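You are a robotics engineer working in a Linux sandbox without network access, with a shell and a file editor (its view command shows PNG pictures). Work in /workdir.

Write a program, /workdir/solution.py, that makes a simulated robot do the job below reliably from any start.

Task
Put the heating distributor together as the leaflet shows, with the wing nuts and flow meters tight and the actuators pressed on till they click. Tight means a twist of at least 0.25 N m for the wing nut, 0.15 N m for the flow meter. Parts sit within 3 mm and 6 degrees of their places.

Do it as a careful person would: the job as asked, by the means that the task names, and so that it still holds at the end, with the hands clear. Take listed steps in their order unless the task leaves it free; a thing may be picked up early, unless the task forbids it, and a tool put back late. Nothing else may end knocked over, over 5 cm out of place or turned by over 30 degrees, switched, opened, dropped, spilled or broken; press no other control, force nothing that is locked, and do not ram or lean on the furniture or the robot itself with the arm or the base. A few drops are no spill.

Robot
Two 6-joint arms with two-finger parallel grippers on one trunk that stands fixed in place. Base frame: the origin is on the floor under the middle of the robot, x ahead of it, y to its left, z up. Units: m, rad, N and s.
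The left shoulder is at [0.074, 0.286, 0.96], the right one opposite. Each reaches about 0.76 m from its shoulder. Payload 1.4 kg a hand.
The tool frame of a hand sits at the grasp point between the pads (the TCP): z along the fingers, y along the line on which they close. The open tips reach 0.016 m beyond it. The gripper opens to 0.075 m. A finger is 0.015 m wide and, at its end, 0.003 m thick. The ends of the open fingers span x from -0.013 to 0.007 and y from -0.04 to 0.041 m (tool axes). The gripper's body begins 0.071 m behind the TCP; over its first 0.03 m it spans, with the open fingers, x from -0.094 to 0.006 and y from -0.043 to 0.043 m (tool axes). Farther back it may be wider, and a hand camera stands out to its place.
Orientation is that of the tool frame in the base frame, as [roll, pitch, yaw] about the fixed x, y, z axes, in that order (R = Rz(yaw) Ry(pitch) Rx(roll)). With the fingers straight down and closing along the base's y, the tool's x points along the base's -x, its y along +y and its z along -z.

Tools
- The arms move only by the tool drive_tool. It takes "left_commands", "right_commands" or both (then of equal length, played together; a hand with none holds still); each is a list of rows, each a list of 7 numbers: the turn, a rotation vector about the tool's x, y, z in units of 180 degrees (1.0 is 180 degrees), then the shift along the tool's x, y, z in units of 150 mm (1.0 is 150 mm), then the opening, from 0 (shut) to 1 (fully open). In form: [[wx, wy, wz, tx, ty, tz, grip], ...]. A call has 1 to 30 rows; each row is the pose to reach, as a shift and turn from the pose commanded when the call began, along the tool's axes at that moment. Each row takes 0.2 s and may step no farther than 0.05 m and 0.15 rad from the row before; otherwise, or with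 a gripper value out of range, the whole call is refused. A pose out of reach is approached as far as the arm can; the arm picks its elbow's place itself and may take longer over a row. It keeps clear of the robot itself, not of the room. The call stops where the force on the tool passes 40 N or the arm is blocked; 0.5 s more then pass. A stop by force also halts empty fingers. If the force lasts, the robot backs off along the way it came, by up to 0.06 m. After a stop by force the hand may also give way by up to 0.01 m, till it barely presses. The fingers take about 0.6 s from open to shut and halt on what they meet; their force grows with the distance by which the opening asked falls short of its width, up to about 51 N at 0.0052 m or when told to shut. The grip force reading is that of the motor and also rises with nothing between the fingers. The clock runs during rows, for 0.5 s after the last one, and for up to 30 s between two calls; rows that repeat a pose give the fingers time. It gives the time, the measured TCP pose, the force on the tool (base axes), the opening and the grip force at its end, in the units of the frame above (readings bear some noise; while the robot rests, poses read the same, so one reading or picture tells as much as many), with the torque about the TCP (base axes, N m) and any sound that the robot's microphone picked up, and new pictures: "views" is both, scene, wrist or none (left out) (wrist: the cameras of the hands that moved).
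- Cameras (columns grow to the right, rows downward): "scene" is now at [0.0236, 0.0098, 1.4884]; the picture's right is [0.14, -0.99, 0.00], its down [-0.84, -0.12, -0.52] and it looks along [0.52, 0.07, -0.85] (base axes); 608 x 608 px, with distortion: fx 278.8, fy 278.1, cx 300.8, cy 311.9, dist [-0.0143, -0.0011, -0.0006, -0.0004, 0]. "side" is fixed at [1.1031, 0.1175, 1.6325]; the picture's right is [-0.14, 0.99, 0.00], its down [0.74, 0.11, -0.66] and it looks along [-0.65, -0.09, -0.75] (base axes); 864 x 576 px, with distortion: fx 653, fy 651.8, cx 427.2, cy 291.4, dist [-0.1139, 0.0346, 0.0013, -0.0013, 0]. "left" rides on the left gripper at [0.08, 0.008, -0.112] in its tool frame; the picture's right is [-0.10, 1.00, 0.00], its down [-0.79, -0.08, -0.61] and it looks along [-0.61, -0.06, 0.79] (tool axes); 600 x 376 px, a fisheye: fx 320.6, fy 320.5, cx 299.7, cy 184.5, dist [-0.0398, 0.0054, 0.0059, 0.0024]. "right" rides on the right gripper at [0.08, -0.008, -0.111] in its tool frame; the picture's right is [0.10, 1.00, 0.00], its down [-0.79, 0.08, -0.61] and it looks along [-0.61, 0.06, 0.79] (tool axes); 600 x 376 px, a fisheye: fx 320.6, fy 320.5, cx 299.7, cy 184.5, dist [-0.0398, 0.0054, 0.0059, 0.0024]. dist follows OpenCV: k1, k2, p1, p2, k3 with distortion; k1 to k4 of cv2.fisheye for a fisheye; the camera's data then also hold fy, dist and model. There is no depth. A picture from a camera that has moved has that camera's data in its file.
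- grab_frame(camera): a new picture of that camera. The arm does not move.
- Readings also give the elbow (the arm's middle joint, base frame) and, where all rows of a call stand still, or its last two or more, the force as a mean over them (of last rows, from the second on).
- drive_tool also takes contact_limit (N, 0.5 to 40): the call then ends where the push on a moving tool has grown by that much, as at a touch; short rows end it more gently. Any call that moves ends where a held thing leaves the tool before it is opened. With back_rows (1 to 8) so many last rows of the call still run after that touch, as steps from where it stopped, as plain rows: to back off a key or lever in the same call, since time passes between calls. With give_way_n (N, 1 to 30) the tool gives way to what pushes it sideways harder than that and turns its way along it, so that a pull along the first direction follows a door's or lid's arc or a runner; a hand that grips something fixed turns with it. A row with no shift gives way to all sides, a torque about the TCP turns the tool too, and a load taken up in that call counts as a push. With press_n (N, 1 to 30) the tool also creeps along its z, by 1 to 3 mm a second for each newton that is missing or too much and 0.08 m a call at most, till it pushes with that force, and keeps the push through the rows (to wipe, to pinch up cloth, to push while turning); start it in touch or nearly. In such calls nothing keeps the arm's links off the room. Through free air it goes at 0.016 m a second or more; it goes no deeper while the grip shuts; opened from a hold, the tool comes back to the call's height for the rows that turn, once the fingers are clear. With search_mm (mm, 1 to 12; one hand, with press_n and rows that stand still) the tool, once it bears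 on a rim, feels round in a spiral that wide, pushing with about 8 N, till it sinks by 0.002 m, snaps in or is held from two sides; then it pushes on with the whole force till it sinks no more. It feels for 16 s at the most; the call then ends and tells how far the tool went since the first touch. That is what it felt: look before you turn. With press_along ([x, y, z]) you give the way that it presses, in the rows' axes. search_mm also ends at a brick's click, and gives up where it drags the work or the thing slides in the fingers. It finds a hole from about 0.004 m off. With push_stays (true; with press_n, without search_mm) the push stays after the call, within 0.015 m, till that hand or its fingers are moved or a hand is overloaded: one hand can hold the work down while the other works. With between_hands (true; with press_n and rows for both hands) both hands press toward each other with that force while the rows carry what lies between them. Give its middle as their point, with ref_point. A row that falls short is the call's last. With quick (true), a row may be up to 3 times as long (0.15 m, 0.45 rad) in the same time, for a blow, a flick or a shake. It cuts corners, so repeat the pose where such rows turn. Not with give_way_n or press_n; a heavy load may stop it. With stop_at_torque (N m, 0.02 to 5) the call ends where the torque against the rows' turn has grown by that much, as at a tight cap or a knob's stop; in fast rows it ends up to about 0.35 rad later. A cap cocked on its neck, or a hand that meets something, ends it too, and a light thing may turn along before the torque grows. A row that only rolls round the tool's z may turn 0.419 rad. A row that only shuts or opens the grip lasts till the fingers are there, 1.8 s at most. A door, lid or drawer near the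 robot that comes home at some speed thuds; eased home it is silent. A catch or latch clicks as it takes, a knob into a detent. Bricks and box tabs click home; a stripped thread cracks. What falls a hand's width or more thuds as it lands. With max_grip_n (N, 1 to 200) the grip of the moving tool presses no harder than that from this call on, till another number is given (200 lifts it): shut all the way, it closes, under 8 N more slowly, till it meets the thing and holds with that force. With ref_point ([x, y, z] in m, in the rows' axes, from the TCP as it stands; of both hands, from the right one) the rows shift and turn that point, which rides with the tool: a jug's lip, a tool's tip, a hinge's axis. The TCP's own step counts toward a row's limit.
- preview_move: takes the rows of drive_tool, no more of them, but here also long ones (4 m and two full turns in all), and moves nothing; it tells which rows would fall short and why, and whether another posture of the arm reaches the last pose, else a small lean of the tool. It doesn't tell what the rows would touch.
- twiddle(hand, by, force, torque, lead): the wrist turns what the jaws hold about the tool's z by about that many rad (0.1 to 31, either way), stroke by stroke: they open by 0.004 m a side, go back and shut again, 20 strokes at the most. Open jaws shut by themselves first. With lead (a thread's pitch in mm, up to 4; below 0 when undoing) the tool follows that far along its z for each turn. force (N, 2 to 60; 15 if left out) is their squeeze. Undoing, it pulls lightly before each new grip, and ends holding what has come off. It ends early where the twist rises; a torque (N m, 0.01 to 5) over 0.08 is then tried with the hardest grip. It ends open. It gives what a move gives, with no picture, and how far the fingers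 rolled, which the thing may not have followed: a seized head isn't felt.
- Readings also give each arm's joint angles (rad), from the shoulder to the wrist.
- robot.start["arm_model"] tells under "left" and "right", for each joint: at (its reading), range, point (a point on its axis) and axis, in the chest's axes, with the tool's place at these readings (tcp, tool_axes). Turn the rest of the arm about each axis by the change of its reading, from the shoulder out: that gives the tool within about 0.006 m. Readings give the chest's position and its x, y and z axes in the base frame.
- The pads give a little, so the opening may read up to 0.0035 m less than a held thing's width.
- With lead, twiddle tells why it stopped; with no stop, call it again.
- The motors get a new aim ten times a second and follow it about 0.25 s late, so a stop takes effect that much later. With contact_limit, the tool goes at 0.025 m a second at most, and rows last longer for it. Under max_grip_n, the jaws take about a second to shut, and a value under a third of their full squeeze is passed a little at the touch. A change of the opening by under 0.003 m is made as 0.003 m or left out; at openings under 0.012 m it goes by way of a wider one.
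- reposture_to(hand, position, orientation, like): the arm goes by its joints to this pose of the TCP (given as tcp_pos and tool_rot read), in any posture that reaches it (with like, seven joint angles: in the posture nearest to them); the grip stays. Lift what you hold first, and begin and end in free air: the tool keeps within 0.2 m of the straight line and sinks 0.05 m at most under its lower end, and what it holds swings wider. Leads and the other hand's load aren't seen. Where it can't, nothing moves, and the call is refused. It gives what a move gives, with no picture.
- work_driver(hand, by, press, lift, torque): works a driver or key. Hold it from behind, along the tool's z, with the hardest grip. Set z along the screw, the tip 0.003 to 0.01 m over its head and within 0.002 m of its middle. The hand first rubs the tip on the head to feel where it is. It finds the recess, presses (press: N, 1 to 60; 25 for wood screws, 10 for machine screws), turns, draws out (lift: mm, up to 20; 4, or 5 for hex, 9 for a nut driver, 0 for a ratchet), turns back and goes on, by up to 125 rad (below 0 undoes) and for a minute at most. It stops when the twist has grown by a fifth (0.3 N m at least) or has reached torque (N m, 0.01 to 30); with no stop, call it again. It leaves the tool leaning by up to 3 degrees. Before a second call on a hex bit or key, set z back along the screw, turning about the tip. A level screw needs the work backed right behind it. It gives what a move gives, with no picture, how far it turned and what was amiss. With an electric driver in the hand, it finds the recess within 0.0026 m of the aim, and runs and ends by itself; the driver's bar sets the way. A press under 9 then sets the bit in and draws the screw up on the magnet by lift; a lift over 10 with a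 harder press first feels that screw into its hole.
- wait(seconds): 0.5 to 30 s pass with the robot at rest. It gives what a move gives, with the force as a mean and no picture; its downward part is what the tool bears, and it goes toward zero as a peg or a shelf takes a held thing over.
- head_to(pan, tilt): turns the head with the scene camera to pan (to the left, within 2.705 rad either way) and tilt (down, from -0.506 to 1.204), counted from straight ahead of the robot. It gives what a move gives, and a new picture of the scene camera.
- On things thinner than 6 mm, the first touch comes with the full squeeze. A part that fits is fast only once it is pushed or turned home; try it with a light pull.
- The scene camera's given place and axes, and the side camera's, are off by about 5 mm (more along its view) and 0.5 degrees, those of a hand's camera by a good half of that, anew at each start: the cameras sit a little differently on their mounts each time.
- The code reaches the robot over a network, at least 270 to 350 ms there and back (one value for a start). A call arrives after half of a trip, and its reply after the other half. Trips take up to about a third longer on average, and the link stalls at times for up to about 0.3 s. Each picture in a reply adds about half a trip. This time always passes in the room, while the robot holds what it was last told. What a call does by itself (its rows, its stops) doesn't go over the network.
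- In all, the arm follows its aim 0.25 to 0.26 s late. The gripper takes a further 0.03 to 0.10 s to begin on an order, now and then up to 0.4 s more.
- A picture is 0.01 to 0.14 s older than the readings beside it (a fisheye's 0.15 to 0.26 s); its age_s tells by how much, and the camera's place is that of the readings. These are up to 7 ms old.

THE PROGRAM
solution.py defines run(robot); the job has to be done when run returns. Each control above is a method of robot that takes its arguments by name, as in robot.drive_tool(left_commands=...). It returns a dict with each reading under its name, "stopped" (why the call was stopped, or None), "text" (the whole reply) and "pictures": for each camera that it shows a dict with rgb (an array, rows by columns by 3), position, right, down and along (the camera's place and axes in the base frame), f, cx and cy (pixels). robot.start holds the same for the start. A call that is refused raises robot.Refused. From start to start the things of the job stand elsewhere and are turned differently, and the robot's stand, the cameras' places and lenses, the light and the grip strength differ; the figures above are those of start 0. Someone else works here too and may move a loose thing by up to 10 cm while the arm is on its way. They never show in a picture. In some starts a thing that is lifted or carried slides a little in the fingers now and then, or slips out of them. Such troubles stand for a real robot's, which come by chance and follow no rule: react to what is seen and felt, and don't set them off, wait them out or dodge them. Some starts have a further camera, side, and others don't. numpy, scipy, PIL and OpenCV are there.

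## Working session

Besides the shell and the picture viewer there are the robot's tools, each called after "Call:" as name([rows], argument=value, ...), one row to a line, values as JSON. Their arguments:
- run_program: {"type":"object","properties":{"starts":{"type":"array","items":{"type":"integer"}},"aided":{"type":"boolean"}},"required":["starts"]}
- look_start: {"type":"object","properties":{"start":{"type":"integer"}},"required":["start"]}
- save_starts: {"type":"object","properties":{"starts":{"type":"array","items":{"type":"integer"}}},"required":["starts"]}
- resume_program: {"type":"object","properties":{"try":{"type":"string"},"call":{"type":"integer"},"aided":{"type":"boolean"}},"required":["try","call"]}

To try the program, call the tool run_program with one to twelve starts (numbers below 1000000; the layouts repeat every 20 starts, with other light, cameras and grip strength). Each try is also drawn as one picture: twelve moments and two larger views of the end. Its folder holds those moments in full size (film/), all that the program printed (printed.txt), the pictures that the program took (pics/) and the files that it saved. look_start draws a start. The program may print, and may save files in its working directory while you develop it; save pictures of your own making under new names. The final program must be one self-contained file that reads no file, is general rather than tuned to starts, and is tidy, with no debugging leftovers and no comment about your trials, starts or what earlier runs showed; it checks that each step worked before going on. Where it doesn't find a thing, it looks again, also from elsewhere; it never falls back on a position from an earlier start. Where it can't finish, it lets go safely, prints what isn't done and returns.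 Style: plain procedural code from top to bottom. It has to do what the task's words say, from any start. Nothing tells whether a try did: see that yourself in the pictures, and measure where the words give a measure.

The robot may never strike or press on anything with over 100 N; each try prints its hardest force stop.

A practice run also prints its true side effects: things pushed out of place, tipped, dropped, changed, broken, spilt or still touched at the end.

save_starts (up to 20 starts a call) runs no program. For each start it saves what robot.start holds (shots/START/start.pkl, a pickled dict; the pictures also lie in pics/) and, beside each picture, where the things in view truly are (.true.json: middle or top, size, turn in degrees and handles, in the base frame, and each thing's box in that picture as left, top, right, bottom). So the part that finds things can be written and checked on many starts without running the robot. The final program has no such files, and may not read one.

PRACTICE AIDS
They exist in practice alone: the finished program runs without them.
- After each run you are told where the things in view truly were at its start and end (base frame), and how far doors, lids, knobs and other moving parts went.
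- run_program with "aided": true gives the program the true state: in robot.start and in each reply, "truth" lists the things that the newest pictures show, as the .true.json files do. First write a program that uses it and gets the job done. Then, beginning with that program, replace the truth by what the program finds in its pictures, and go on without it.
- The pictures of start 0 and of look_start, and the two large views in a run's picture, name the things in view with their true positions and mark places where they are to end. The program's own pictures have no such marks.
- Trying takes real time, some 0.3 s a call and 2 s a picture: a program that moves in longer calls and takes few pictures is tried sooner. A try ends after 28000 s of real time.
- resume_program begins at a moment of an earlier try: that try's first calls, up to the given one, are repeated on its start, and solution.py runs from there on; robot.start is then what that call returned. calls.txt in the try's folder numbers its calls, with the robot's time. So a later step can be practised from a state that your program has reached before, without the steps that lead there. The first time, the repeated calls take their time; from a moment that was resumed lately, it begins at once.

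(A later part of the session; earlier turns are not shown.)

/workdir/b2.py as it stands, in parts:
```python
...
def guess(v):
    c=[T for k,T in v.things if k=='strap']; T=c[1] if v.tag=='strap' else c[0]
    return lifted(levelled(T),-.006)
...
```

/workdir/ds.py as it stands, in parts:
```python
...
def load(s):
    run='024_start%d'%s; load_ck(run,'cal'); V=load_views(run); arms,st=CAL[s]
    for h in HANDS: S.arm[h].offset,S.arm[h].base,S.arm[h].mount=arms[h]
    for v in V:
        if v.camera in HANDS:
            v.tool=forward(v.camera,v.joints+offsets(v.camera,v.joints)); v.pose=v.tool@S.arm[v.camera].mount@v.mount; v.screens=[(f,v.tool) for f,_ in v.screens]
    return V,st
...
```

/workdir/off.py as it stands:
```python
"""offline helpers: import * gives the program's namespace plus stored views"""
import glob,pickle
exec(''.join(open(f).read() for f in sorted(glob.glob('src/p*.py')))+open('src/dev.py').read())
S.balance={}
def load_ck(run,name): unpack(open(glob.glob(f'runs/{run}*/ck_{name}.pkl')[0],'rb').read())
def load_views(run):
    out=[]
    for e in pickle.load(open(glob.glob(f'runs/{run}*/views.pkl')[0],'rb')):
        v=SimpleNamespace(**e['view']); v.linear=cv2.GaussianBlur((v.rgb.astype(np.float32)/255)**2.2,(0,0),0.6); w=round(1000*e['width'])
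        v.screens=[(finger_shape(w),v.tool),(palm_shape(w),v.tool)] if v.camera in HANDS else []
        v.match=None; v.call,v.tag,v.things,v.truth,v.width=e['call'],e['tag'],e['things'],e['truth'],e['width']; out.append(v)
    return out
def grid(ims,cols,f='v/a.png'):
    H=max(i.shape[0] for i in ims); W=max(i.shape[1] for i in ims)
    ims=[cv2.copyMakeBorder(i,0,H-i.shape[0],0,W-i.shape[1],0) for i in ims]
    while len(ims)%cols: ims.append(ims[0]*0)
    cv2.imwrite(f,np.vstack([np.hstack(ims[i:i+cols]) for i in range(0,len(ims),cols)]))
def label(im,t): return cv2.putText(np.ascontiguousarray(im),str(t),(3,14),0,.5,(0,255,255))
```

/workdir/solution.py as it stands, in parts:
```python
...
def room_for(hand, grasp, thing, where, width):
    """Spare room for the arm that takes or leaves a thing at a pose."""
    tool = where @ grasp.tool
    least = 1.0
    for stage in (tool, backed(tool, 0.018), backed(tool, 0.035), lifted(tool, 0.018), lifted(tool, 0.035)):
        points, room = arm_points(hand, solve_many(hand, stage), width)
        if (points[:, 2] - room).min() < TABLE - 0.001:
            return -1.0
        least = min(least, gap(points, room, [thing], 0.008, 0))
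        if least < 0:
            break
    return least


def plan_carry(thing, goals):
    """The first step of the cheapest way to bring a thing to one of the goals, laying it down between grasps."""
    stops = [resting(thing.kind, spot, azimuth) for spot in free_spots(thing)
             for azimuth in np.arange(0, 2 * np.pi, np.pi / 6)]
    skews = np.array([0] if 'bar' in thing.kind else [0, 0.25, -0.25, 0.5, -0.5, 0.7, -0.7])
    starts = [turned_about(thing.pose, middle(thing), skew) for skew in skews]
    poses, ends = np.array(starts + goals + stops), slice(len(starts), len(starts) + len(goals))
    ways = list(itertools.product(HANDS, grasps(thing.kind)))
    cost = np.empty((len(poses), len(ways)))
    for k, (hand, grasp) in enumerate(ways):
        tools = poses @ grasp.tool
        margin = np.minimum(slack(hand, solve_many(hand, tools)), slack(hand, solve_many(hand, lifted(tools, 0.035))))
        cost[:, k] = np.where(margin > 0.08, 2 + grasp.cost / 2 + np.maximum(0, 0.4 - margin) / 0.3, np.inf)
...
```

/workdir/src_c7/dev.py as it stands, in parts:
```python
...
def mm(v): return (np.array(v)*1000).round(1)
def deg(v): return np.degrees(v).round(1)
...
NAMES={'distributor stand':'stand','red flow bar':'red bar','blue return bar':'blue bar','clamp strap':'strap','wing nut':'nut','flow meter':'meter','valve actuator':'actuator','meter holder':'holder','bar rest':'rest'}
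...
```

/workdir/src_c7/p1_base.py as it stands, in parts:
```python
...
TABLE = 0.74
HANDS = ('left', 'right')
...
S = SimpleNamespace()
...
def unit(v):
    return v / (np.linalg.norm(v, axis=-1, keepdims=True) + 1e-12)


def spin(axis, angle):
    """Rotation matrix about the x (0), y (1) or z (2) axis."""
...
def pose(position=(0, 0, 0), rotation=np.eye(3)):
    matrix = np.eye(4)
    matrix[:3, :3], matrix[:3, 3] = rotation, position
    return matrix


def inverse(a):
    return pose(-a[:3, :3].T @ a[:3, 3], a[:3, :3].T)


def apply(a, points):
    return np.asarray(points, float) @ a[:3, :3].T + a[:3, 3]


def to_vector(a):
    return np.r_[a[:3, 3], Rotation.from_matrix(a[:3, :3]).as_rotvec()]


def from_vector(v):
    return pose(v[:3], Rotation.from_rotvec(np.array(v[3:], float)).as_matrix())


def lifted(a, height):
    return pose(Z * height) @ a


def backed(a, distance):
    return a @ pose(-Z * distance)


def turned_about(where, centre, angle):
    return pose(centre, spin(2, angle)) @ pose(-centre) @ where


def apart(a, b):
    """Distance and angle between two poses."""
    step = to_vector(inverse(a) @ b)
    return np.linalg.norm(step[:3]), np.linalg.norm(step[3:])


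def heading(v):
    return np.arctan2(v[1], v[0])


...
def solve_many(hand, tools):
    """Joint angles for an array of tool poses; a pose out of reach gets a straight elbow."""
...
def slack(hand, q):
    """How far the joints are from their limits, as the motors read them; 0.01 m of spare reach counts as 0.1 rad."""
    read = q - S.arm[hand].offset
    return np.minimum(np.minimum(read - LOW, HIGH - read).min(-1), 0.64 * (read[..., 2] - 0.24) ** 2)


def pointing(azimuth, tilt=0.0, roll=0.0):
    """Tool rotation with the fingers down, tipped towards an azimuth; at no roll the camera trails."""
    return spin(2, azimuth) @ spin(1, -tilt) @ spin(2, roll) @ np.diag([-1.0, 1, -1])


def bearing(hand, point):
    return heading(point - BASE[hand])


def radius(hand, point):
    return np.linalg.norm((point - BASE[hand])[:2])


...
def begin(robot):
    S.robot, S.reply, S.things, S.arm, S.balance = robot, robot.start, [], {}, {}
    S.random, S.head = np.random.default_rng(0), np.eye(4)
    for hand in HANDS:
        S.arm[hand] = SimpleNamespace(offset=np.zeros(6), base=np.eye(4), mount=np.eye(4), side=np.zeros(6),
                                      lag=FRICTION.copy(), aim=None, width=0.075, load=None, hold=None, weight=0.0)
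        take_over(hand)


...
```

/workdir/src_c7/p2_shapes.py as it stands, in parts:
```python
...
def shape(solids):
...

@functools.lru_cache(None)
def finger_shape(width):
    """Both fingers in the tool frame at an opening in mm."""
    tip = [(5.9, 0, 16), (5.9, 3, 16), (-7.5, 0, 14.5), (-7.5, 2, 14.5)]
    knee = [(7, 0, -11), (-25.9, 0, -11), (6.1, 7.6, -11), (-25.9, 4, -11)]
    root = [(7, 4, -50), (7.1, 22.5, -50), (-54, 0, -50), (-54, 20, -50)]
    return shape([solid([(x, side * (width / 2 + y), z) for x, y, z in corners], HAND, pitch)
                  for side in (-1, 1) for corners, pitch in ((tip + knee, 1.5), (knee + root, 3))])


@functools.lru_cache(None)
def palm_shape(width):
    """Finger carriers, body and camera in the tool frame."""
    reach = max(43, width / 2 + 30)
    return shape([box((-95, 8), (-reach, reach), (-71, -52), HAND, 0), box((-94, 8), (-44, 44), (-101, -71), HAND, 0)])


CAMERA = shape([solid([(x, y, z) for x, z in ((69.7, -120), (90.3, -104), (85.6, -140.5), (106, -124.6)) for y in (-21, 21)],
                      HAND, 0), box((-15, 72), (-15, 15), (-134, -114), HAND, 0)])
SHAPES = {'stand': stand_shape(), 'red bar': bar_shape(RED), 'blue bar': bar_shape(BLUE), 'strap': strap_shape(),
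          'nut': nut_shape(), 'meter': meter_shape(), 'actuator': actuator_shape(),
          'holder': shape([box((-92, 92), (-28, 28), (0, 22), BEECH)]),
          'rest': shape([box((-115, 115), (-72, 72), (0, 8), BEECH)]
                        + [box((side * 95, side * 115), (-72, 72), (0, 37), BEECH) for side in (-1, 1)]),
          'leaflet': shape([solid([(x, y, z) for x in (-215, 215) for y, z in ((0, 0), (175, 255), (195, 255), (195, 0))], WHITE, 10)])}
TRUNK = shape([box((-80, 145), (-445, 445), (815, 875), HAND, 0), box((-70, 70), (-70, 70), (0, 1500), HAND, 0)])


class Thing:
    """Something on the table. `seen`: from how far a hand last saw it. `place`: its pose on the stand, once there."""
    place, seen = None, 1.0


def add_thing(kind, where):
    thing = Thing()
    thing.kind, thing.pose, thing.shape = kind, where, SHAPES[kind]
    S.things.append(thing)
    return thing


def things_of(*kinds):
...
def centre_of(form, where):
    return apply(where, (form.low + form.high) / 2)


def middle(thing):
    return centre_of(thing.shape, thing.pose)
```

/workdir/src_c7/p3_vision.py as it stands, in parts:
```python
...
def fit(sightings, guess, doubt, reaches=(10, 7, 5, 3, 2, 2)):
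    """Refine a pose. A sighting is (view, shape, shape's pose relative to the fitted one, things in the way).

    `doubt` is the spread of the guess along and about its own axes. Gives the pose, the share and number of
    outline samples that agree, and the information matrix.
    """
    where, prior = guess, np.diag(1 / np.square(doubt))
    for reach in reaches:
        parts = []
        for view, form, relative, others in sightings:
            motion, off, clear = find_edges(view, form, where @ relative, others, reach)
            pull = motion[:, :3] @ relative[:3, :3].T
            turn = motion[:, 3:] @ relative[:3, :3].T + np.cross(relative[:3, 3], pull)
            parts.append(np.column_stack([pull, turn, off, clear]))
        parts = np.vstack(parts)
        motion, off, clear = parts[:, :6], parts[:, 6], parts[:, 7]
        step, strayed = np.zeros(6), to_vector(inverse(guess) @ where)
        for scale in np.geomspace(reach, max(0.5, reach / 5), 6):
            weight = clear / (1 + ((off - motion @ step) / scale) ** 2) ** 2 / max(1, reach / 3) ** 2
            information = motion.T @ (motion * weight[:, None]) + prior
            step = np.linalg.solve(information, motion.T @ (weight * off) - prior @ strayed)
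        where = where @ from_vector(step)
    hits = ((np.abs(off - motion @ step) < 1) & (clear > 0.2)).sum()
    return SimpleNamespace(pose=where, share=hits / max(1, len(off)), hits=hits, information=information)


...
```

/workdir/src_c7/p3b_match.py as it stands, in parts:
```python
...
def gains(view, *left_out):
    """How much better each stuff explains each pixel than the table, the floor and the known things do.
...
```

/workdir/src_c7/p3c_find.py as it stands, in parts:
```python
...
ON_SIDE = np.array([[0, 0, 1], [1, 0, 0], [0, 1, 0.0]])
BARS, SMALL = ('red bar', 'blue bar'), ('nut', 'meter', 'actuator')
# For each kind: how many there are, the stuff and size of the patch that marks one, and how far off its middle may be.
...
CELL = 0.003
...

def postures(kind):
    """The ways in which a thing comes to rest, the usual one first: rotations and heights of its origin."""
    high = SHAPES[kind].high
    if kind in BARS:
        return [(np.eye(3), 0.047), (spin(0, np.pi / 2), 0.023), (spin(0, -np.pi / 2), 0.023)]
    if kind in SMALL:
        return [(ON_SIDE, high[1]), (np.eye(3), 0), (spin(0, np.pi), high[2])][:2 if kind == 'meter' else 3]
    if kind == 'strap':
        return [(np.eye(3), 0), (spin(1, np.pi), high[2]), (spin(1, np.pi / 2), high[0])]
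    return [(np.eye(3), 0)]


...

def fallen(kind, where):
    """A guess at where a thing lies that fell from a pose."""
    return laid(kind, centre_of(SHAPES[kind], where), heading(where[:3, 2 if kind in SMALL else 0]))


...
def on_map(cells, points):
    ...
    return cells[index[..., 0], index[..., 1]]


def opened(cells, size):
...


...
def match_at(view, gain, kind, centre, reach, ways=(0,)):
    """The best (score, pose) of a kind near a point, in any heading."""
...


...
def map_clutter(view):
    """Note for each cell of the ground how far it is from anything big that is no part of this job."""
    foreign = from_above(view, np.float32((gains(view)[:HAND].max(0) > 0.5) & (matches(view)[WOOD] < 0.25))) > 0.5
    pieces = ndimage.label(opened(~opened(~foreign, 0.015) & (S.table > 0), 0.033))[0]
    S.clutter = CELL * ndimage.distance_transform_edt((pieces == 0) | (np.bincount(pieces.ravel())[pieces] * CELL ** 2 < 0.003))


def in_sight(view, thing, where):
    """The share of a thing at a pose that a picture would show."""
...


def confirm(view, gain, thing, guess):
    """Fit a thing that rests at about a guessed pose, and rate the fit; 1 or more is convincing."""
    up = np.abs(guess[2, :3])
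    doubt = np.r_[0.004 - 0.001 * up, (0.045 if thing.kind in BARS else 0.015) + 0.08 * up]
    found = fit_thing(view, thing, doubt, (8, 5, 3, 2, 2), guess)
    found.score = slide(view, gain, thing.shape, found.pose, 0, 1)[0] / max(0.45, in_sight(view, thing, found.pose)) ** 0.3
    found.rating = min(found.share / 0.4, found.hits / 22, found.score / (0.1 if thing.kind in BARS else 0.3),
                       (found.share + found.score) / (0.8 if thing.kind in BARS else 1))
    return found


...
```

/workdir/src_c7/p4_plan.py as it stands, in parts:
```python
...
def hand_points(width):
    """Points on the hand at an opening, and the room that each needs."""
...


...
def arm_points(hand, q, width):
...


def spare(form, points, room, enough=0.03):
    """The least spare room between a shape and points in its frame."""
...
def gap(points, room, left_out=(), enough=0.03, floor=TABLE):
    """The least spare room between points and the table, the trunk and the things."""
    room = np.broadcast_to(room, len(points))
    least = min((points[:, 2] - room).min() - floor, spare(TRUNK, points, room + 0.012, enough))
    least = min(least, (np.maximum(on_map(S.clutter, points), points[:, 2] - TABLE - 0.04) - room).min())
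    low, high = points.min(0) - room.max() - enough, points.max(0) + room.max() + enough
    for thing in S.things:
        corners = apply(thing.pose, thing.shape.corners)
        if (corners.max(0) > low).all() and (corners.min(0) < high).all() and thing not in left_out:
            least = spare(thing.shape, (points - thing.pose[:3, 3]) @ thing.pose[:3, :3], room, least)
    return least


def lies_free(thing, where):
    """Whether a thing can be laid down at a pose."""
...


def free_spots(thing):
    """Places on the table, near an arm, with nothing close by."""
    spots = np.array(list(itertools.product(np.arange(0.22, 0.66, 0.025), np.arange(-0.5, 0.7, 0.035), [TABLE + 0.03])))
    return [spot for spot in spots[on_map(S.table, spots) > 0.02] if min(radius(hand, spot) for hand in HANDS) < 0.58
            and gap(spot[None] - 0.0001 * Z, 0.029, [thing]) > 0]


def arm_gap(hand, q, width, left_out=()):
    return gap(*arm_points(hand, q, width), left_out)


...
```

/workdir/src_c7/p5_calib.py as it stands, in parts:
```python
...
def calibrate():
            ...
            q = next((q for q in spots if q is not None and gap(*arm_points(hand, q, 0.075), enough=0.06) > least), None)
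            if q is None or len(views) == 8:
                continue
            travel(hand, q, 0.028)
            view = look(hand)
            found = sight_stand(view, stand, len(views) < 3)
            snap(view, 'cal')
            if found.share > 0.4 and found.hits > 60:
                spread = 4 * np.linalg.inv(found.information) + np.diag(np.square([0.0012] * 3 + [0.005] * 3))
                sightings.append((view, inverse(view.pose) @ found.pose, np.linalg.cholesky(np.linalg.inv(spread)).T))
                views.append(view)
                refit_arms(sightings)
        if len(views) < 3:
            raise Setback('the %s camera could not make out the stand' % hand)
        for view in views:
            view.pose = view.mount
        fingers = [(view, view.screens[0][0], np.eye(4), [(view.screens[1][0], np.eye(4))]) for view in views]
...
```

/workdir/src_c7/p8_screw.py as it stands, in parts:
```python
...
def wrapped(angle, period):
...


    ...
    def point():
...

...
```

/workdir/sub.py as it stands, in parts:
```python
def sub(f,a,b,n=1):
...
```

```bash
cd /workdir && python3 - <<'EOF'
from sub import sub
sub('p3_vision.py','''    `doubt` is the spread of the guess along and about its own axes. Gives the pose, the share and number of
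    outline samples that agree, and the information matrix.
    """
    where, prior = guess, np.diag(1 / np.square(doubt))''','''    `doubt` is the spread of the guess along and about its own axes; the whole outline may also look a little fat
    or lean. Gives the pose, the share and number of outline samples that agree, and the pose's covariance.
    """
    where, prior = guess, np.diag(1 / np.square([*doubt, 0.7]))''')
sub('p3_vision.py','''np.column_stack([pull, turn, off, clear]))
        parts = np.vstack(parts)
        motion, off, clear = parts[:, :6], parts[:, 6], parts[:, 7]
        step, strayed = np.zeros(6), to_vector(inverse(guess) @ where)''','''np.column_stack([pull, turn, np.ones(len(off)), off, clear]))
        parts = np.vstack(parts)
        motion, off, clear = parts[:, :7], parts[:, 7], parts[:, 8]
        step, strayed = np.zeros(7), np.r_[to_vector(inverse(guess) @ where), 0]''')
sub('p3_vision.py','where = where @ from_vector(step)','where = where @ from_vector(step[:6])')
sub('p3_vision.py','hits=hits, information=information)','hits=hits, spread=np.linalg.inv(information)[:6, :6], fat=step[6])')
sub('p5_calib.py','spread = 4 * np.linalg.inv(found.information) +','spread = 4 * found.spread +')
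s=open('src/p3c_find.py').read()
a=s.index('def postures(kind):'); b=s.index('def fallen(')
s=s[:a]+'''@functools.lru_cache(None)
def postures(kind):
    """The rotations in which a thing comes to rest, the usual one first."""
    if kind in BARS:
        return [np.eye(3), spin(0, np.pi / 2), spin(0, -np.pi / 2)]
    if kind == 'nut':
        return [ON_SIDE, np.eye(3), spin(1, 0.48) @ ON_SIDE, ON_SIDE @ spin(2, 0.3), ON_SIDE @ spin(2, -0.3)]
    if kind in SMALL:
        return [ON_SIDE, np.eye(3)] + [spin(0, np.pi)] * (kind == 'actuator')
    return [np.eye(3)] + [spin(1, np.pi), spin(1, np.pi / 2)] * (kind == 'strap')


def posture_of(kind, where):
    return int(np.argmax([rotation[2] @ where[2, :3] for rotation in postures(kind)]))


def ground_level(kind, point):
    """Height of what carries a thing at a point."""
    for base, height in [('rest', 0.01)] if kind in BARS else [('stand', 0.018), ('rest', 0.008), ('holder', 0.022)]:
        for thing in things_of(base) if kind not in FIXTURES else []:
            if (np.abs(apply(inverse(thing.pose), point)) < thing.shape.high)[:2].all():
                return TABLE + height
    return TABLE


def set_on(form, rotation, centre, level):
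    """Pose of a turned shape that stands on a level with its middle over a point."""
    return pose(np.r_[(centre - rotation @ (form.low + form.high) / 2)[:2], level - (form.triangles @ rotation[2]).min()], rotation)


def laid(kind, centre, azimuth, posture=0):
    return set_on(SHAPES[kind], spin(2, azimuth) @ postures(kind)[posture], centre, ground_level(kind, centre))


def settled(kind, where):
    """The pose of rest nearest to a pose, if there is one close by."""
    posture = posture_of(kind, where)
    rest = laid(kind, centre_of(SHAPES[kind], where), heading(where[:3, :3] @ postures(kind)[posture][0]), posture)
    return rest if np.all(apart(rest, where) < np.array([0.008, 0.2])) else where


'''+s[b:]
s=s.replace("BARS, SMALL = ('red bar', 'blue bar'), ('nut', 'meter', 'actuator')","BARS, SMALL, FIXTURES = ('red bar', 'blue bar'), ('nut', 'meter', 'actuator'), ('stand', 'leaflet', 'rest', 'holder')")
s=s.replace('''    up = np.abs(guess[2, :3])
    doubt = np.r_[0.004 - 0.001 * up,''','''    up = np.abs(guess[2, :3])
    doubt = np.r_[0.004 - 0.002 * up,''')
open('src/p3c_find.py','w').write(s)
EOF
cat > n1.py <<'EOF'
from off import *
load_ck('031','cal')
def setup(v):
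    S.things=[]
    for k,P in v.things: add_thing(k,P)
for run,idx in (('033',range(44,61)),('034',range(0,10)),('036',range(8,15))):
    V=load_views(run)
    for i in idx:
        v=V[i]; setup(v)
        for th in things_of('nut'):
            c=middle(th); T=[t for t in v.truth or [] if t['name']=='wing nut' and np.linalg.norm(np.array(t['centre'])-c)<.04 and t['centre'][2]<.75]
            if not T or np.linalg.norm(c-v.pose[:3,3])>.3 or in_sight(v,th,th.pose)<.7 or v.tag=='held': continue
            t0=time.time(); g=gains(v,th); row=[]
            for w in range(5):
                f=confirm(v,g,th,match_at(v,g,'nut',c,.025,[w])[1]); row.append((f.share+f.score,w,f))
            b=max(row,key=lambda r:r[0]); s=unit(c-v.pose[:3,3])
            print(run,i,v.tag,'d%.0f el%.0f'%(1000*np.linalg.norm(c-v.pose[:3,3]),deg(np.arcsin(-s[2]))),T[0]['tilt'],T[0]['foot_top_z'][1],'->',b[1],' '.join('%.2f+%.2f'%(r[2].share,r[2].score) for r in row),mm(middle(SimpleNamespace(shape=th.shape,pose=b[2].pose))-T[0]['centre']),'fat %.2f'%b[2].fat,'%.1fs'%(time.time()-t0))
EOF
python3 n1.py
```

```text
033 50 locate d187 el19 90 0.757 -> 0 0.55+0.46 0.29+0.21 0.46+0.43 0.36+0.32 0.36+0.38 [ 1.4 -1.4  1.4] fat 0.16 0.6s
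033 51 locate d169 el15 90 0.757 -> 4 0.23+0.35 0.10+0.26 0.22+0.28 0.09+0.28 0.37+0.33 [-1.2 -5.6  3.9] fat 0.29 0.6s
033 52 locate d188 el18 90 0.762 -> 2 0.17+0.09 0.15+0.14 0.38+0.22 0.45+0.09 0.21+0.13 [-16.1   6.2   3.9] fat -0.06 0.6s
033 53 inspect d221 el72 90 0.762 -> 3 0.63+0.78 0.28+0.32 0.52+0.68 0.75+0.78 0.58+0.76 [1.4 0.9 0.5] fat 0.28 0.5s
033 53 inspect d284 el47 90 0.757 -> 0 0.80+0.53 0.55+0.50 0.50+0.35 0.64+0.46 0.51+0.50 [1.4 1.6 0.1] fat -0.74 0.5s
033 54 locate d176 el68 90 0.757 -> 0 0.76+0.58 0.24+0.47 0.51+0.53 0.49+0.55 0.59+0.58 [0.2 1.  0.4] fat -0.02 0.5s
033 55 locate d156 el64 90 0.757 -> 0 0.78+0.62 0.22+0.50 0.44+0.55 0.55+0.62 0.55+0.60 [0.9 1.8 0.8] fat -0.10 0.5s
033 56 locate d173 el66 90 0.762 -> 4 0.46+0.47 0.31+0.33 0.32+0.45 0.37+0.44 0.53+0.51 [0.9 1.4 0.1] fat -0.30 0.5s
033 57 inspect d218 el76 90 0.762 -> 4 0.51+0.47 0.29+0.30 0.52+0.49 0.53+0.46 0.70+0.50 [0.7 0.8 0. ] fat -0.62 0.5s
033 58 locate d173 el65 90 0.762 -> 3 0.54+0.79 0.20+0.51 0.44+0.67 0.79+0.80 0.50+0.60 [3.2 1.8 0.7] fat 0.23 0.5s
033 59 locate d155 el62 90 0.762 -> 3 0.49+0.78 0.23+0.50 0.49+0.71 0.78+0.84 0.44+0.57 [3.3 1.7 0.6] fat 0.16 0.5s
033 60 locate d186 el29 90 0.762 -> 3 0.35+0.56 0.33+0.50 0.35+0.54 0.36+0.62 0.42+0.48 [-2.5 -2.3  1.8] fat 0.08 0.5s
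033 60 locate d170 el37 90 0.762 -> 4 0.33+0.53 0.31+0.40 0.36+0.49 0.30+0.46 0.44+0.67 [-2.2  0.2 -0. ] fat -0.70 0.5s
034 0 locate d187 el19 90 0.757 -> 0 0.55+0.49 0.29+0.29 0.51+0.39 0.34+0.28 0.27+0.37 [ 1.4 -2.   1.1] fat 0.12 0.6s
034 1 locate d169 el15 90 0.757 -> 4 0.28+0.38 0.29+0.27 0.29+0.31 0.23+0.40 0.37+0.32 [-0.8 -6.   3.2] fat 0.15 0.6s
034 2 locate d188 el19 90 0.762 -> 3 0.24+0.15 0.12+0.17 0.40+0.21 0.47+0.21 0.40+0.21 [0.9 1.7 2.8] fat 0.05 0.5s
034 3 inspect d221 el73 90 0.762 -> 3 0.68+0.76 0.18+0.32 0.51+0.70 0.73+0.76 0.63+0.73 [1.2 1.1 0.2] fat 0.31 0.5s
034 3 inspect d285 el47 90 0.757 -> 0 0.78+0.49 0.62+0.47 0.50+0.34 0.59+0.47 0.54+0.48 [1.7 1.8 0.2] fat -0.55 0.5s
034 4 locate d179 el71 90 0.762 -> 3 0.53+0.76 0.26+0.31 0.54+0.61 0.72+0.78 0.55+0.75 [ 0.4  1.4 -0.1] fat 0.50 0.5s
034 5 locate d159 el67 90 0.762 -> 3 0.44+0.73 0.25+0.38 0.33+0.61 0.63+0.73 0.36+0.69 [0.6 1.3 0.8] fat -0.43 0.5s
034 7 locate d186 el18 118 0.76 -> 2 0.33+0.56 0.16+0.35 0.68+0.79 0.30+0.56 0.38+0.52 [ 0.4 -5.1  1.4] fat -0.56 0.5s
034 8 locate d166 el14 118 0.76 -> 2 0.38+0.42 0.11+0.31 0.57+0.73 0.32+0.49 0.29+0.48 [ 0.5 -6.4  1.4] fat -0.01 0.5s
034 9 inspect d220 el72 118 0.76 -> 2 0.48+0.42 0.33+0.39 0.76+0.52 0.49+0.36 0.56+0.39 [ 0.6 -1.   0.3] fat 0.03 0.5s
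036 8 locate d177 el70 90 0.757 -> 0 0.79+0.60 0.21+0.49 0.49+0.58 0.53+0.59 0.59+0.60 [0.  0.1 1. ] fat 0.12 0.5s
036 9 locate d154 el65 90 0.757 -> 0 0.73+0.58 0.27+0.47 0.40+0.52 0.49+0.58 0.51+0.55 [0.1 0.6 1.3] fat 0.02 0.5s
036 10 locate d144 el63 90 0.757 -> 0 0.79+0.60 0.22+0.48 0.39+0.53 0.54+0.57 0.41+0.56 [0.7 1.  0.8] fat -0.15 0.5s
036 12 locate d188 el17 118 0.76 -> 2 0.24+0.58 0.22+0.33 0.64+0.78 0.26+0.49 0.29+0.53 [ 0.7 -7.4  0.8] fat -0.39 0.5s
036 13 locate d160 el17 118 0.76 -> 2 0.34+0.48 0.27+0.38 0.67+0.70 0.28+0.46 0.23+0.42 [-0.9 -5.3  2.1] fat -0.52 0.5s
036 14 inspect d220 el73 118 0.76 -> 2 0.56+0.44 0.37+0.28 0.75+0.51 0.36+0.42 0.46+0.46 [1.  0.4 0. ] fat 0.03 0.5s
```

```bash
cd /workdir && cat > n2.py <<'EOF'
from off import *
S.arm={h:SimpleNamespace(offset=np.zeros(6),base=np.eye(4)) for h in HANDS}
for w in (.03,.06):
  pts,room=hand_points(w)
  for h in (.002,.008,.016,.03):
    row=[]
    for roll in (0,.3,.6,1.57):
        best=(0,)
        for t in np.radians(np.arange(30,80,2)):
            R=pointing(0,t,roll)
            z=(pts@R[2]-room*.5).min()
            tip=R@[0,0,.015]
            if z-tip[2]+h+.006<0: continue
            rs=np.arange(.6,.8,.001); T=np.array([pose(np.array([.06+r,.3,TABLE+h+.006])-tip,R) for r in rs])
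            s=slack('left',solve_many('left',T))
            if (s>.012).any(): best=max(best,(rs[s>.012].max(),rs[s>.08].max(initial=0),deg(t)))
        row.append(np.round(best,3))
    print(w,h,*row)
import json
for s in (4,7,8,9,10,16,18,19):
    th={}
    for f in sorted(glob.glob(f'shots/{s}/pics/*.true.json')):
        for t in json.load(open(f))['things']: th[(t['name'],tuple(t['centre']))]=t
    for t in th.values():
        c=np.array(t['centre']); h=min(HANDS,key=lambda h:radius(h,c))
        if NAMES.get(t['name']) in SMALL and radius(h,c)>.645: print(s,t['name'],c,h,'r %.3f'%radius(h,c),'top points %.0f from bearing'%deg(wrapped(np.radians(t['yaw'])-np.pi/2-bearing(h,c),2*np.pi)))
EOF
python3 n2.py
```

```text
0.03 0.002 [ 0.715  0.708 54.   ] [ 0.65   0.643 36.   ] [0] [0]
0.03 0.008 [ 0.721  0.714 56.   ] [ 0.716  0.709 54.   ] [ 0.73   0.723 58.   ] [ 0.71   0.703 44.   ]
0.03 0.016 [ 0.727  0.72  58.   ] [ 0.728  0.721 58.   ] [ 0.735  0.729 60.   ] [ 0.759  0.752 68.   ]
0.03 0.03 [ 0.739  0.732 62.   ] [ 0.739  0.733 62.   ] [ 0.746  0.739 64.   ] [ 0.766  0.759 78.   ]
0.06 0.002 [ 0.715  0.708 54.   ] [0] [0] [0]
0.06 0.008 [ 0.721  0.714 56.   ] [ 0.716  0.709 54.   ] [ 0.638  0.631 32.   ] [0]
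0.06 0.016 [ 0.727  0.72  58.   ] [ 0.728  0.721 58.   ] [ 0.735  0.729 60.   ] [ 0.69   0.683 38.   ]
0.06 0.03 [ 0.739  0.732 62.   ] [ 0.739  0.733 62.   ] [ 0.746  0.739 64.   ] [ 0.762  0.755 68.   ]
4 flow meter [0.676 0.017 0.753] left r 0.678 top points 49 from bearing
4 flow meter [ 0.662 -0.031  0.753] right r 0.659 top points -105 from bearing
7 wing nut [ 0.797 -0.209  0.748] right r 0.743 top points 22 from bearing
7 valve actuator [ 0.703 -0.117  0.76 ] right r 0.669 top points -34 from bearing
8 valve actuator [ 0.797 -0.354  0.76 ] right r 0.739 top points -16 from bearing
8 flow meter [ 0.728 -0.141  0.753] right r 0.687 top points -146 from bearing
9 flow meter [0.683 0.044 0.753] left r 0.674 top points -96 from bearing
10 wing nut [ 0.712 -0.099  0.748] right r 0.682 top points 101 from bearing
16 wing nut [ 0.761 -0.217  0.748] right r 0.706 top points 170 from bearing
18 flow meter [ 0.682 -0.091  0.753] right r 0.656 top points 26 from bearing
19 flow meter [ 0.686 -0.113  0.753] right r 0.653 top points -100 from bearing
19 valve actuator [ 0.758 -0.243  0.76 ] right r 0.700 top points 24 from bearing
19 flow meter [0.725 0.049 0.753] left r 0.711 top points 170 from bearing
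```

```bash
cd /workdir && cat > src/p6_carry.py <<'EOF'


# ---------------------------------------------------------------- planning grasps

TIPS = np.array([[0.0059, 0, 0.016], [-0.0075, 0, 0.0145]])
# For each small part, lying and standing: how far up its axis it is held, how deep the fingertips go, and its width.
HOLDS = {'nut': ((0.0145, 0.0075, 0.041), (0.0055, 0.004, 0.016)), 'meter': ((0.026, 0.009, 0.026), (0.025, 0.007, 0.026)),
         'actuator': ((0.033, 0.01, 0.04), (0.033, 0.012, 0.04))}
# Points by which a part may be pinched just to move it, the best first.
PINCHES = {'nut': [0.011 * Z], 'meter': [0.03 * Z, 0.05 * Z, 0.006 * Z], 'actuator': [0.026 * Z, 0.04 * Z, 0.009 * Z],
           'strap': [0.012 * Z + y * Y for y in (0, 0.035, -0.035, 0.065, -0.065)]}
AZIMUTHS = np.arange(12) * np.pi / 6


def tip_pose(point, rotation):
    """Tool pose with the fingertips' lowest corner at a point."""
    return pose(point - rotation @ min(TIPS, key=lambda tip: (rotation @ tip)[2]), rotation)


def pad_pose(contact, rotation, depth):
    """Tool pose with a point well inside the pads, and the fingertips `depth` below it."""
    down = -rotation[2]
    spots = [np.array([x, 0, ((TIPS @ down).max() - depth - x * down[0]) / down[2]]) for x in np.arange(0.003, -0.009, -0.001)]
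    spot = max(spots, key=lambda p: min(0.006, 0.0062 - p[0], 0.0153 + 0.11 * p[0] - p[2], 0.81 * p[0] - 0.585 * p[2] + 0.0146))
    return pose(contact - rotation @ spot, rotation)


def new_grasp(tool, width, cost, rough=False, fits=True):
    """A way to hold a thing: the tool in its frame, and its width. `fits`: whether it will do for fitting the thing."""
    points, room = hand_points(width + 0.011)
    outer = points[ConvexHull(points).vertices] if False else hand_corners(round(width + 0.011, 3))
    return SimpleNamespace(tool=tool, width=width, cost=cost, rough=rough, fits=fits and not rough, corners=apply(tool, outer))


@functools.lru_cache(None)
def grasps(kind, posture):
    """The grasps that suit a kind in a posture."""
    frame, found = postures(kind)[posture], []
    for tilt, turn in itertools.product(np.radians(np.arange(-55, 61, 5)), (0, np.pi)):
        if kind in BARS:
            found.append(new_grasp(tip_pose(np.array([-0.012, 0, -0.01]), pointing(turn, tilt)), 0.034, abs(tilt)))
            point = Z * 0.0185 + 0.003 * np.sign(tilt + 0.1) * spin(2, turn + np.pi / 2)[:, 0]
            found.append(new_grasp(tip_pose(point, pointing(turn + np.pi / 2, tilt)), 0.027, 3 + abs(tilt), fits=False))
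        elif kind == 'strap':
            rotation = pointing(turn + np.pi / 2, tilt)
            for along in (-0.045, 0, 0.045):
                point = np.array([0, along + 0.008 * rotation[1, 2], 0.004])
                found.append(new_grasp(tip_pose(point, rotation), 0.022, 0.5 * abs(tilt) + 30 * abs(along)))
        else:
            along, depth, width = HOLDS[kind][posture == 1]
            contact = frame[:, 2] * along
            depth = min(depth, contact[2] - (SHAPES[kind].triangles @ frame[2]).min() - 0.0005)
            tool = pose(rotation=frame.T) @ pad_pose(contact, pointing(turn, tilt), depth)
            found.append(new_grasp(tool, width, 0, fits=kind != 'nut' or posture == 1))
    return [grasp for grasp in found if clears(kind, grasp)]


def clears(kind, grasp):
    """Whether the open hand keeps clear of the very thing that it is about to take."""
    points, room = hand_points(grasp.width + 0.011)
    return spare(SHAPES[kind], apply(grasp.tool, points), room) > -0.0015


def span(kind, relative):
    """The least and greatest y of what a thing at a pose in the tool frame has between the fingers."""
    points = apply(relative, load_points(kind))
    between = points[(points[:, 0] < 0.01) & (points[:, 0] > 0.7 * points[:, 2] - 0.023) & (points[:, 2] < 0.02), 1]
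    return between.min(initial=0), between.max(initial=0)


def pinches(hand, thing, where):
    """Rough grasps of a thing as it lies, askew or by one end: good enough to bring it within easier reach."""
    options = []
    axis = heading(where[:3, 1 if thing.kind == 'strap' else 2])
    for point, skew, tilt, lean in itertools.product(PINCHES.get(thing.kind, []), np.arange(24) * np.pi / 12,
                                                     np.radians(np.arange(-40, 61, 5)), (0, 0.25, -0.25)):
        rotation = spin(2, axis + skew) @ spin(0, lean) @ pointing(0, tilt)
        cost = 4 + 3 * abs(np.sin(2 * skew)) + 2 * abs(np.sin(skew)) + 8 * abs(lean) + 80 * np.linalg.norm(point - PINCHES[thing.kind][0])
        options.append((cost, pose(apply(where, point) - rotation @ (-0.001, 0, 0.009), rotation)))
    found = []
    for k in np.argsort([cost for cost, _ in options] + reach_cost(hand, np.array([tool for _, tool in options]), 0.04)):
        cost, tool = options[k]
        if len(found) == 12 or not np.isfinite(reach_cost(hand, tool, 0.04)):
            break
        low, high = span(thing.kind, inverse(tool) @ where)
        grasp = new_grasp(inverse(where) @ tool @ pose(Y * (low + high) / 2), high - low, cost, rough=True)
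        if grasp.width < 0.066 and clears(thing.kind, grasp) and room_for(hand, grasp, thing, where, grasp.width + 0.011) >= 0:
            found.append(grasp)
    return found


def reach_cost(hand, tools, least=0.08):
    """The cost of having a hand at tool poses and just above them: high near the joints' limits and where it failed."""
    margin = np.minimum(slack(hand, solve_many(hand, tools)), slack(hand, solve_many(hand, lifted(tools, 0.035))))
    cost = np.where(margin > least, np.maximum(0, 0.4 - margin) / 0.3, np.inf)
    for tool in S.arm[hand].failures:
        close = np.linalg.norm(tools[..., :3, 3] - tool[:3, 3], axis=-1) < 0.07
        cost = cost + 3 * (close & ((tools[..., :3, :3] * tool[:3, :3]).sum((-1, -2)) > 2.96))
    return cost


def room_for(hand, grasp, thing, where, width):
    """Spare room for the arm that takes or leaves a thing at a pose."""
    tool, least = where @ grasp.tool, 1.0
    for stage in (tool, backed(tool, 0.02), backed(tool, 0.04), lifted(tool, 0.018), lifted(tool, 0.035)):
        q = solve_many(hand, stage)
        points, room = arm_points(hand, q, min(width, 0.075))
        if slack(hand, q) < 0.03 or (points[:, 2] - room).min() < TABLE - 0.002:
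            return -1.0
        least = min(least, gap(points, room, [thing], 0.008, 0))
        if least < 0:
            break
    return least


def stopovers(thing, goal, shunned):
    """Poses in which a thing may be left for a new grasp.

    Each comes with its cost, its pose once it is let go, and a key that is the same for all that end up alike.
    """
    kind, posture, stops = thing.kind, posture_of(thing.kind, thing.pose), []
    lying = posture if kind == 'nut' and posture != 1 else 0
    for number, (spot, cost) in enumerate(free_spots(thing, shunned)):
        cost += np.linalg.norm(spot - middle(thing)) + np.linalg.norm(spot - goal)
        for azimuth in AZIMUTHS:
            flat = laid(kind, spot, azimuth, lying)
            stops.append((flat, cost + (kind == 'nut'), flat, (number, azimuth, 0)))
            for pitch in {'nut': (0, 0.25, 0.5), 'meter': (0,), 'actuator': (0,)}.get(kind, ()):
                tipped = set_on(thing.shape, spin(2, azimuth) @ spin(0, pitch), spot, TABLE)
                stops.append((tipped, cost + 2 * pitch + (kind == 'meter'), laid(kind, spot, azimuth, 1),
                              (number, azimuth * (kind == 'nut'), 1)))
    return stops


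def plan_carry(thing, goals, shunned=None):
    """The first step of the cheapest way to bring a thing to one of the goals, laying it down between grasps.

    With points to shun, that step lays it down far from them.
    """
    kind, where = thing.kind, settled(thing.kind, thing.pose)
    posture = posture_of(kind, where)
    turns = AZIMUTHS if kind in SMALL[1:] and posture else [0, 0.25, -0.25] if kind == 'strap' else [0]
    starts = [turned_about(where, centre_of(thing.shape, where), turn) for turn in turns]
    families = {posture, 1, 0 if kind != 'nut' or posture == 1 else 1} if kind in SMALL else {0}
    ways = [(hand, grasp) for hand in HANDS for family in families for grasp in grasps(kind, family)]
    plan = None if shunned is not None else cheapest_way(thing, starts, goals, [], ways)
    if plan is None or plan.cost > 9.5:
        stops = stopovers(thing, goals[0][:3, 3], shunned)
        plan = cheapest_way(thing, starts, goals, stops, ways, shunned is None)
        if plan is None or plan.cost > 24:
            ways += [(hand, grasp) for hand in HANDS for grasp in pinches(hand, thing, where)]
            plan = cheapest_way(thing, starts, goals, stops, ways, shunned is None)
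    return plan


def way_costs(thing, poses, ends, hand, grasp):
    """What it costs to take or leave a thing with a grasp in each of the poses, obstacles aside."""
    cost, tools = np.full(len(poses), np.inf), poses @ grasp.tool
    usable = (poses[:, 2, :3] @ grasp.corners.T).min(1) + poses[:, 2, 3] > TABLE - 0.002
    usable[ends] &= grasp.fits
    if grasp.rough:
        usable &= poses[:, 2, :3] @ poses[0, 2, :3] > 0.99
        usable[1:ends.stop] = False
    cost[usable] = 2 + grasp.cost / 2 + reach_cost(hand, tools[usable], 0.04 if grasp.rough else 0.08)
    tilt, glance = np.arccos(np.clip(-tools[ends, 2, :3] @ np.array([Z, (-0.61, 0, 0.79)]).T, -1, 1)).T
    cost[ends] += 20 * np.maximum(0, tilt - 0.9) + 6 * np.maximum(0, glance - 1.0)
    return cost


def cheapest_way(thing, starts, goals, stops, ways, direct=True):
    """Search over up to four grasps; room for the hand is checked only where the best way so far needs it."""
    poses, ends = np.array(starts + goals + [stop[0] for stop in stops]), slice(len(starts), len(starts) + len(goals))
    keys = {}
    group = np.array([keys.setdefault(key, len(keys)) for key in list(range(ends.stop)) + [stop[3] for stop in stops]])
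    toll = np.r_[np.zeros(ends.stop), [stop[1] for stop in stops]]
    restful = np.r_[np.zeros(ends.stop, bool), [np.allclose(stop[0], stop[2]) for stop in stops]].astype(bool)
    cost = np.array([way_costs(thing, poses, ends, *way) for way in ways], np.float32)
    opening_at, fits = {}, {}
    for _ in range(400):
        total, steps = np.full(len(poses), np.inf, np.float32), []
        total[:ends.start] = [3 * apart(starts[0], start)[1] * (thing.kind == 'strap') for start in starts]
        origin = np.arange(len(poses))
        for _ in range(4 if stops else 1):
            source = (total + cost).argmin(1)
            taken = total[source] + cost[range(len(ways)), source]
            live = np.nonzero(np.isfinite(taken))[0]
            if not len(live):
                break
            way = live[(taken[live, None] + cost[live]).argmin(0)]
            total = taken[way] + cost[way, range(len(poses))] + toll
            steps.append((total[ends] + (0 if direct or steps else np.inf), source, way, origin))
            order, best = np.argsort(-total), np.zeros(len(keys), int)
            best[group[order]] = order
            origin = best[group]
            total = np.where(restful, total[origin], np.inf).astype(np.float32)
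        last = min(range(len(steps)), key=lambda n: steps[n][0].min(), default=None)
        if last is None or not np.isfinite(steps[last][0].min()):
            return None
        at, used = ends.start + steps[last][0].argmin(), []
        for _, source, way, origin in steps[last::-1]:
            used += [(way[at], at), (way[at], source[way[at]])]
            at = origin[source[way[at]]]
        if all(pair in opening_at for pair in used):
            (k, end), (_, start) = used[-2:]
            return SimpleNamespace(hand=ways[k][0], grasp=ways[k][1], turn=inverse(starts[0]) @ starts[start],
                                   width=opening_at[k, start], goal=poses[end], steps=last + 1, cost=steps[last][0].min(),
                                   rest=stops[end - ends.stop][2] if last else None)
        for _, at in used:
            if at >= ends.stop and not fits.setdefault(at, at in fits and fits[at] or lies_free(thing, poses[at])):
                cost[:, at] = np.inf
        near = [(k, at) for k, spot in used for at in [spot]]
        near += [(k, at) for _, at in used if at < ends.start for k in np.nonzero(np.isfinite(cost[:, at]))[0]]
        for k, at in set(near) - set(opening_at):
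            hand, grasp = ways[k]
            held = grasp.width if at >= ends.start or not at else 2 * np.abs(span(thing.kind, inverse(poses[at] @ grasp.tool) @ poses[0])).max()
            for extra, penalty in ((0.007, 0),) if ends.start <= at < ends.stop else ((0.018, 0), (0.011, 2)):
                room = room_for(hand, grasp, thing, poses[at], held + extra) if np.isfinite(cost[k, at]) else -1
                if room >= 0.002 or extra < 0.012:
                    break
            opening_at[k, at] = min(0.075, held + extra)
            cost[k, at] += np.inf if room < 0 else penalty + 5 * (1 - room / 0.008) ** 2
    return None
EOF
python3 - <<'EOF'
from sub import sub
sub('p6_carry.py','''    points, room = hand_points(width + 0.011)
    outer = points[ConvexHull(points).vertices] if False else hand_corners(round(width + 0.011, 3))
    return SimpleNamespace(tool=tool, width=width, cost=cost, rough=rough, fits=fits and not rough, corners=apply(tool, outer))''',
'''    return SimpleNamespace(tool=tool, width=width, cost=cost, rough=rough, fits=fits and not rough,
                           corners=apply(tool, hand_corners(round(width + 0.011, 3))))''')
sub('p4_plan.py','''@functools.lru_cache(None)
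def load_points''','''@functools.lru_cache(None)
def hand_corners(width):
    """The outermost points of the hand and of the room that it needs."""
    points, room = hand_points(width)
    points = (points[:, None] + room[:, None, None] * np.vstack([np.eye(3), -np.eye(3)])).reshape(-1, 3)
    return points[ConvexHull(points).vertices]


@functools.lru_cache(None)
def load_points''')
s=open('src/p4_plan.py').read()
a=s.index('def free_spots('); b=s.index('def arm_gap(')
s=s[:a]+'''def free_spots(thing, shunned=None):
    """Places on the table within easy reach, each with a cost for being near the edge or anything else."""
    spots = np.array(list(itertools.product(np.arange(0.22, 0.66, 0.03), np.arange(-0.5, 0.7, 0.04), [TABLE])))
    spots = spots[(on_map(S.table, spots) > 0.025) & (spots[:, 1] > things_of('stand')[0].pose[1, 3] - 0.48)]
    found = []
    for spot in spots:
        if min(radius(hand, spot) for hand in HANDS) < 0.58 and (shunned is None or np.linalg.norm((shunned - spot)[:, :2], axis=1).min() > 0.08):
            room = min(gap(spot + np.outer([0.01, 0.03], Z), 0, [thing], 0.06, 0), on_map(S.bare, spot) + 0.02)
            if room > 0.028:
                found.append((spot, 3 * max(0, 1 - on_map(S.table, spot) / 0.07) + 3 * (1 - room / 0.06)))
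    return found


'''+s[b:]
s=s.replace("spare(TRUNK, points, room + 0.012, enough))\n    least = min(least, (np.maximum(on_map(S.clutter, points), points[:, 2] - TABLE - 0.04) - room).min())","spare(TRUNK, points, room + 0.012, enough))\n    least = min(least, (np.maximum(on_map(S.clutter, points), points[:, 2] - TABLE - 0.04) - room).min())")
open('src/p4_plan.py','w').write(s)
sub('p3c_find.py','''    """Note for each cell of the ground how far it is from anything big that is no part of this job."""''','''    """Note for each cell of the ground how far it is from anything, and anything big, that is no part of this job."""''')
sub('p3c_find.py','''    pieces = ndimage.label(''','''    S.bare = CELL * ndimage.distance_transform_edt(~opened(foreign & (S.table > 0.01), 0.012))
    pieces = ndimage.label(''')
sub('p1_base.py','hold=None, weight=0.0)','hold=None, weight=0.0,\n                                      target=None, failures=[])')
EOF
cat d3.py
```

```text
from d1 import *
H=pickle.load(open('d2.pkl','rb')); R=[]
for s in STARTS[int(sys.argv[1])::2]:
    V=load_fitted(s); S.table=H[s][0]; S.things=[t for t in S.things if t.kind!='rest']
    for k,P in H[s][1]:
        if k in('leaflet','holder','rest'): add_thing(k,P)
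    for i,v in enumerate(V):
        if v.camera=='scene' or v.tag=='cal' and i%4: continue
        for kind in SMALL+('strap',):
            own=things_of(kind); t0=time.time()
            for sc,P in candidates(v,kind,4,left_out=own):
                c=centre_of(SHAPES[kind],P); doubt=np.r_[np.abs(P[:3,:3].T)@[.003,.003,.0015]/1.2,np.abs(P[:3,:3].T)@[.02,.02,.08]]
                f=fit([(v,SHAPES[kind],np.eye(4),scene_around(v,*own))],P,doubt,(5,3,2,2))
                tc=[np.array(t['centre']) for t in v.truth if NAMES.get(t['name'])==kind]+[middle(t) for t in own]
                R.append((s,i,kind,min(np.linalg.norm((t-c)[:2]) for t in tc),np.linalg.norm(c-v.pose[:3,3]),sc,f.share,f.hits,f.pose))
pickle.dump(R,open('d3_%s.pkl'%sys.argv[1],'wb'))
```

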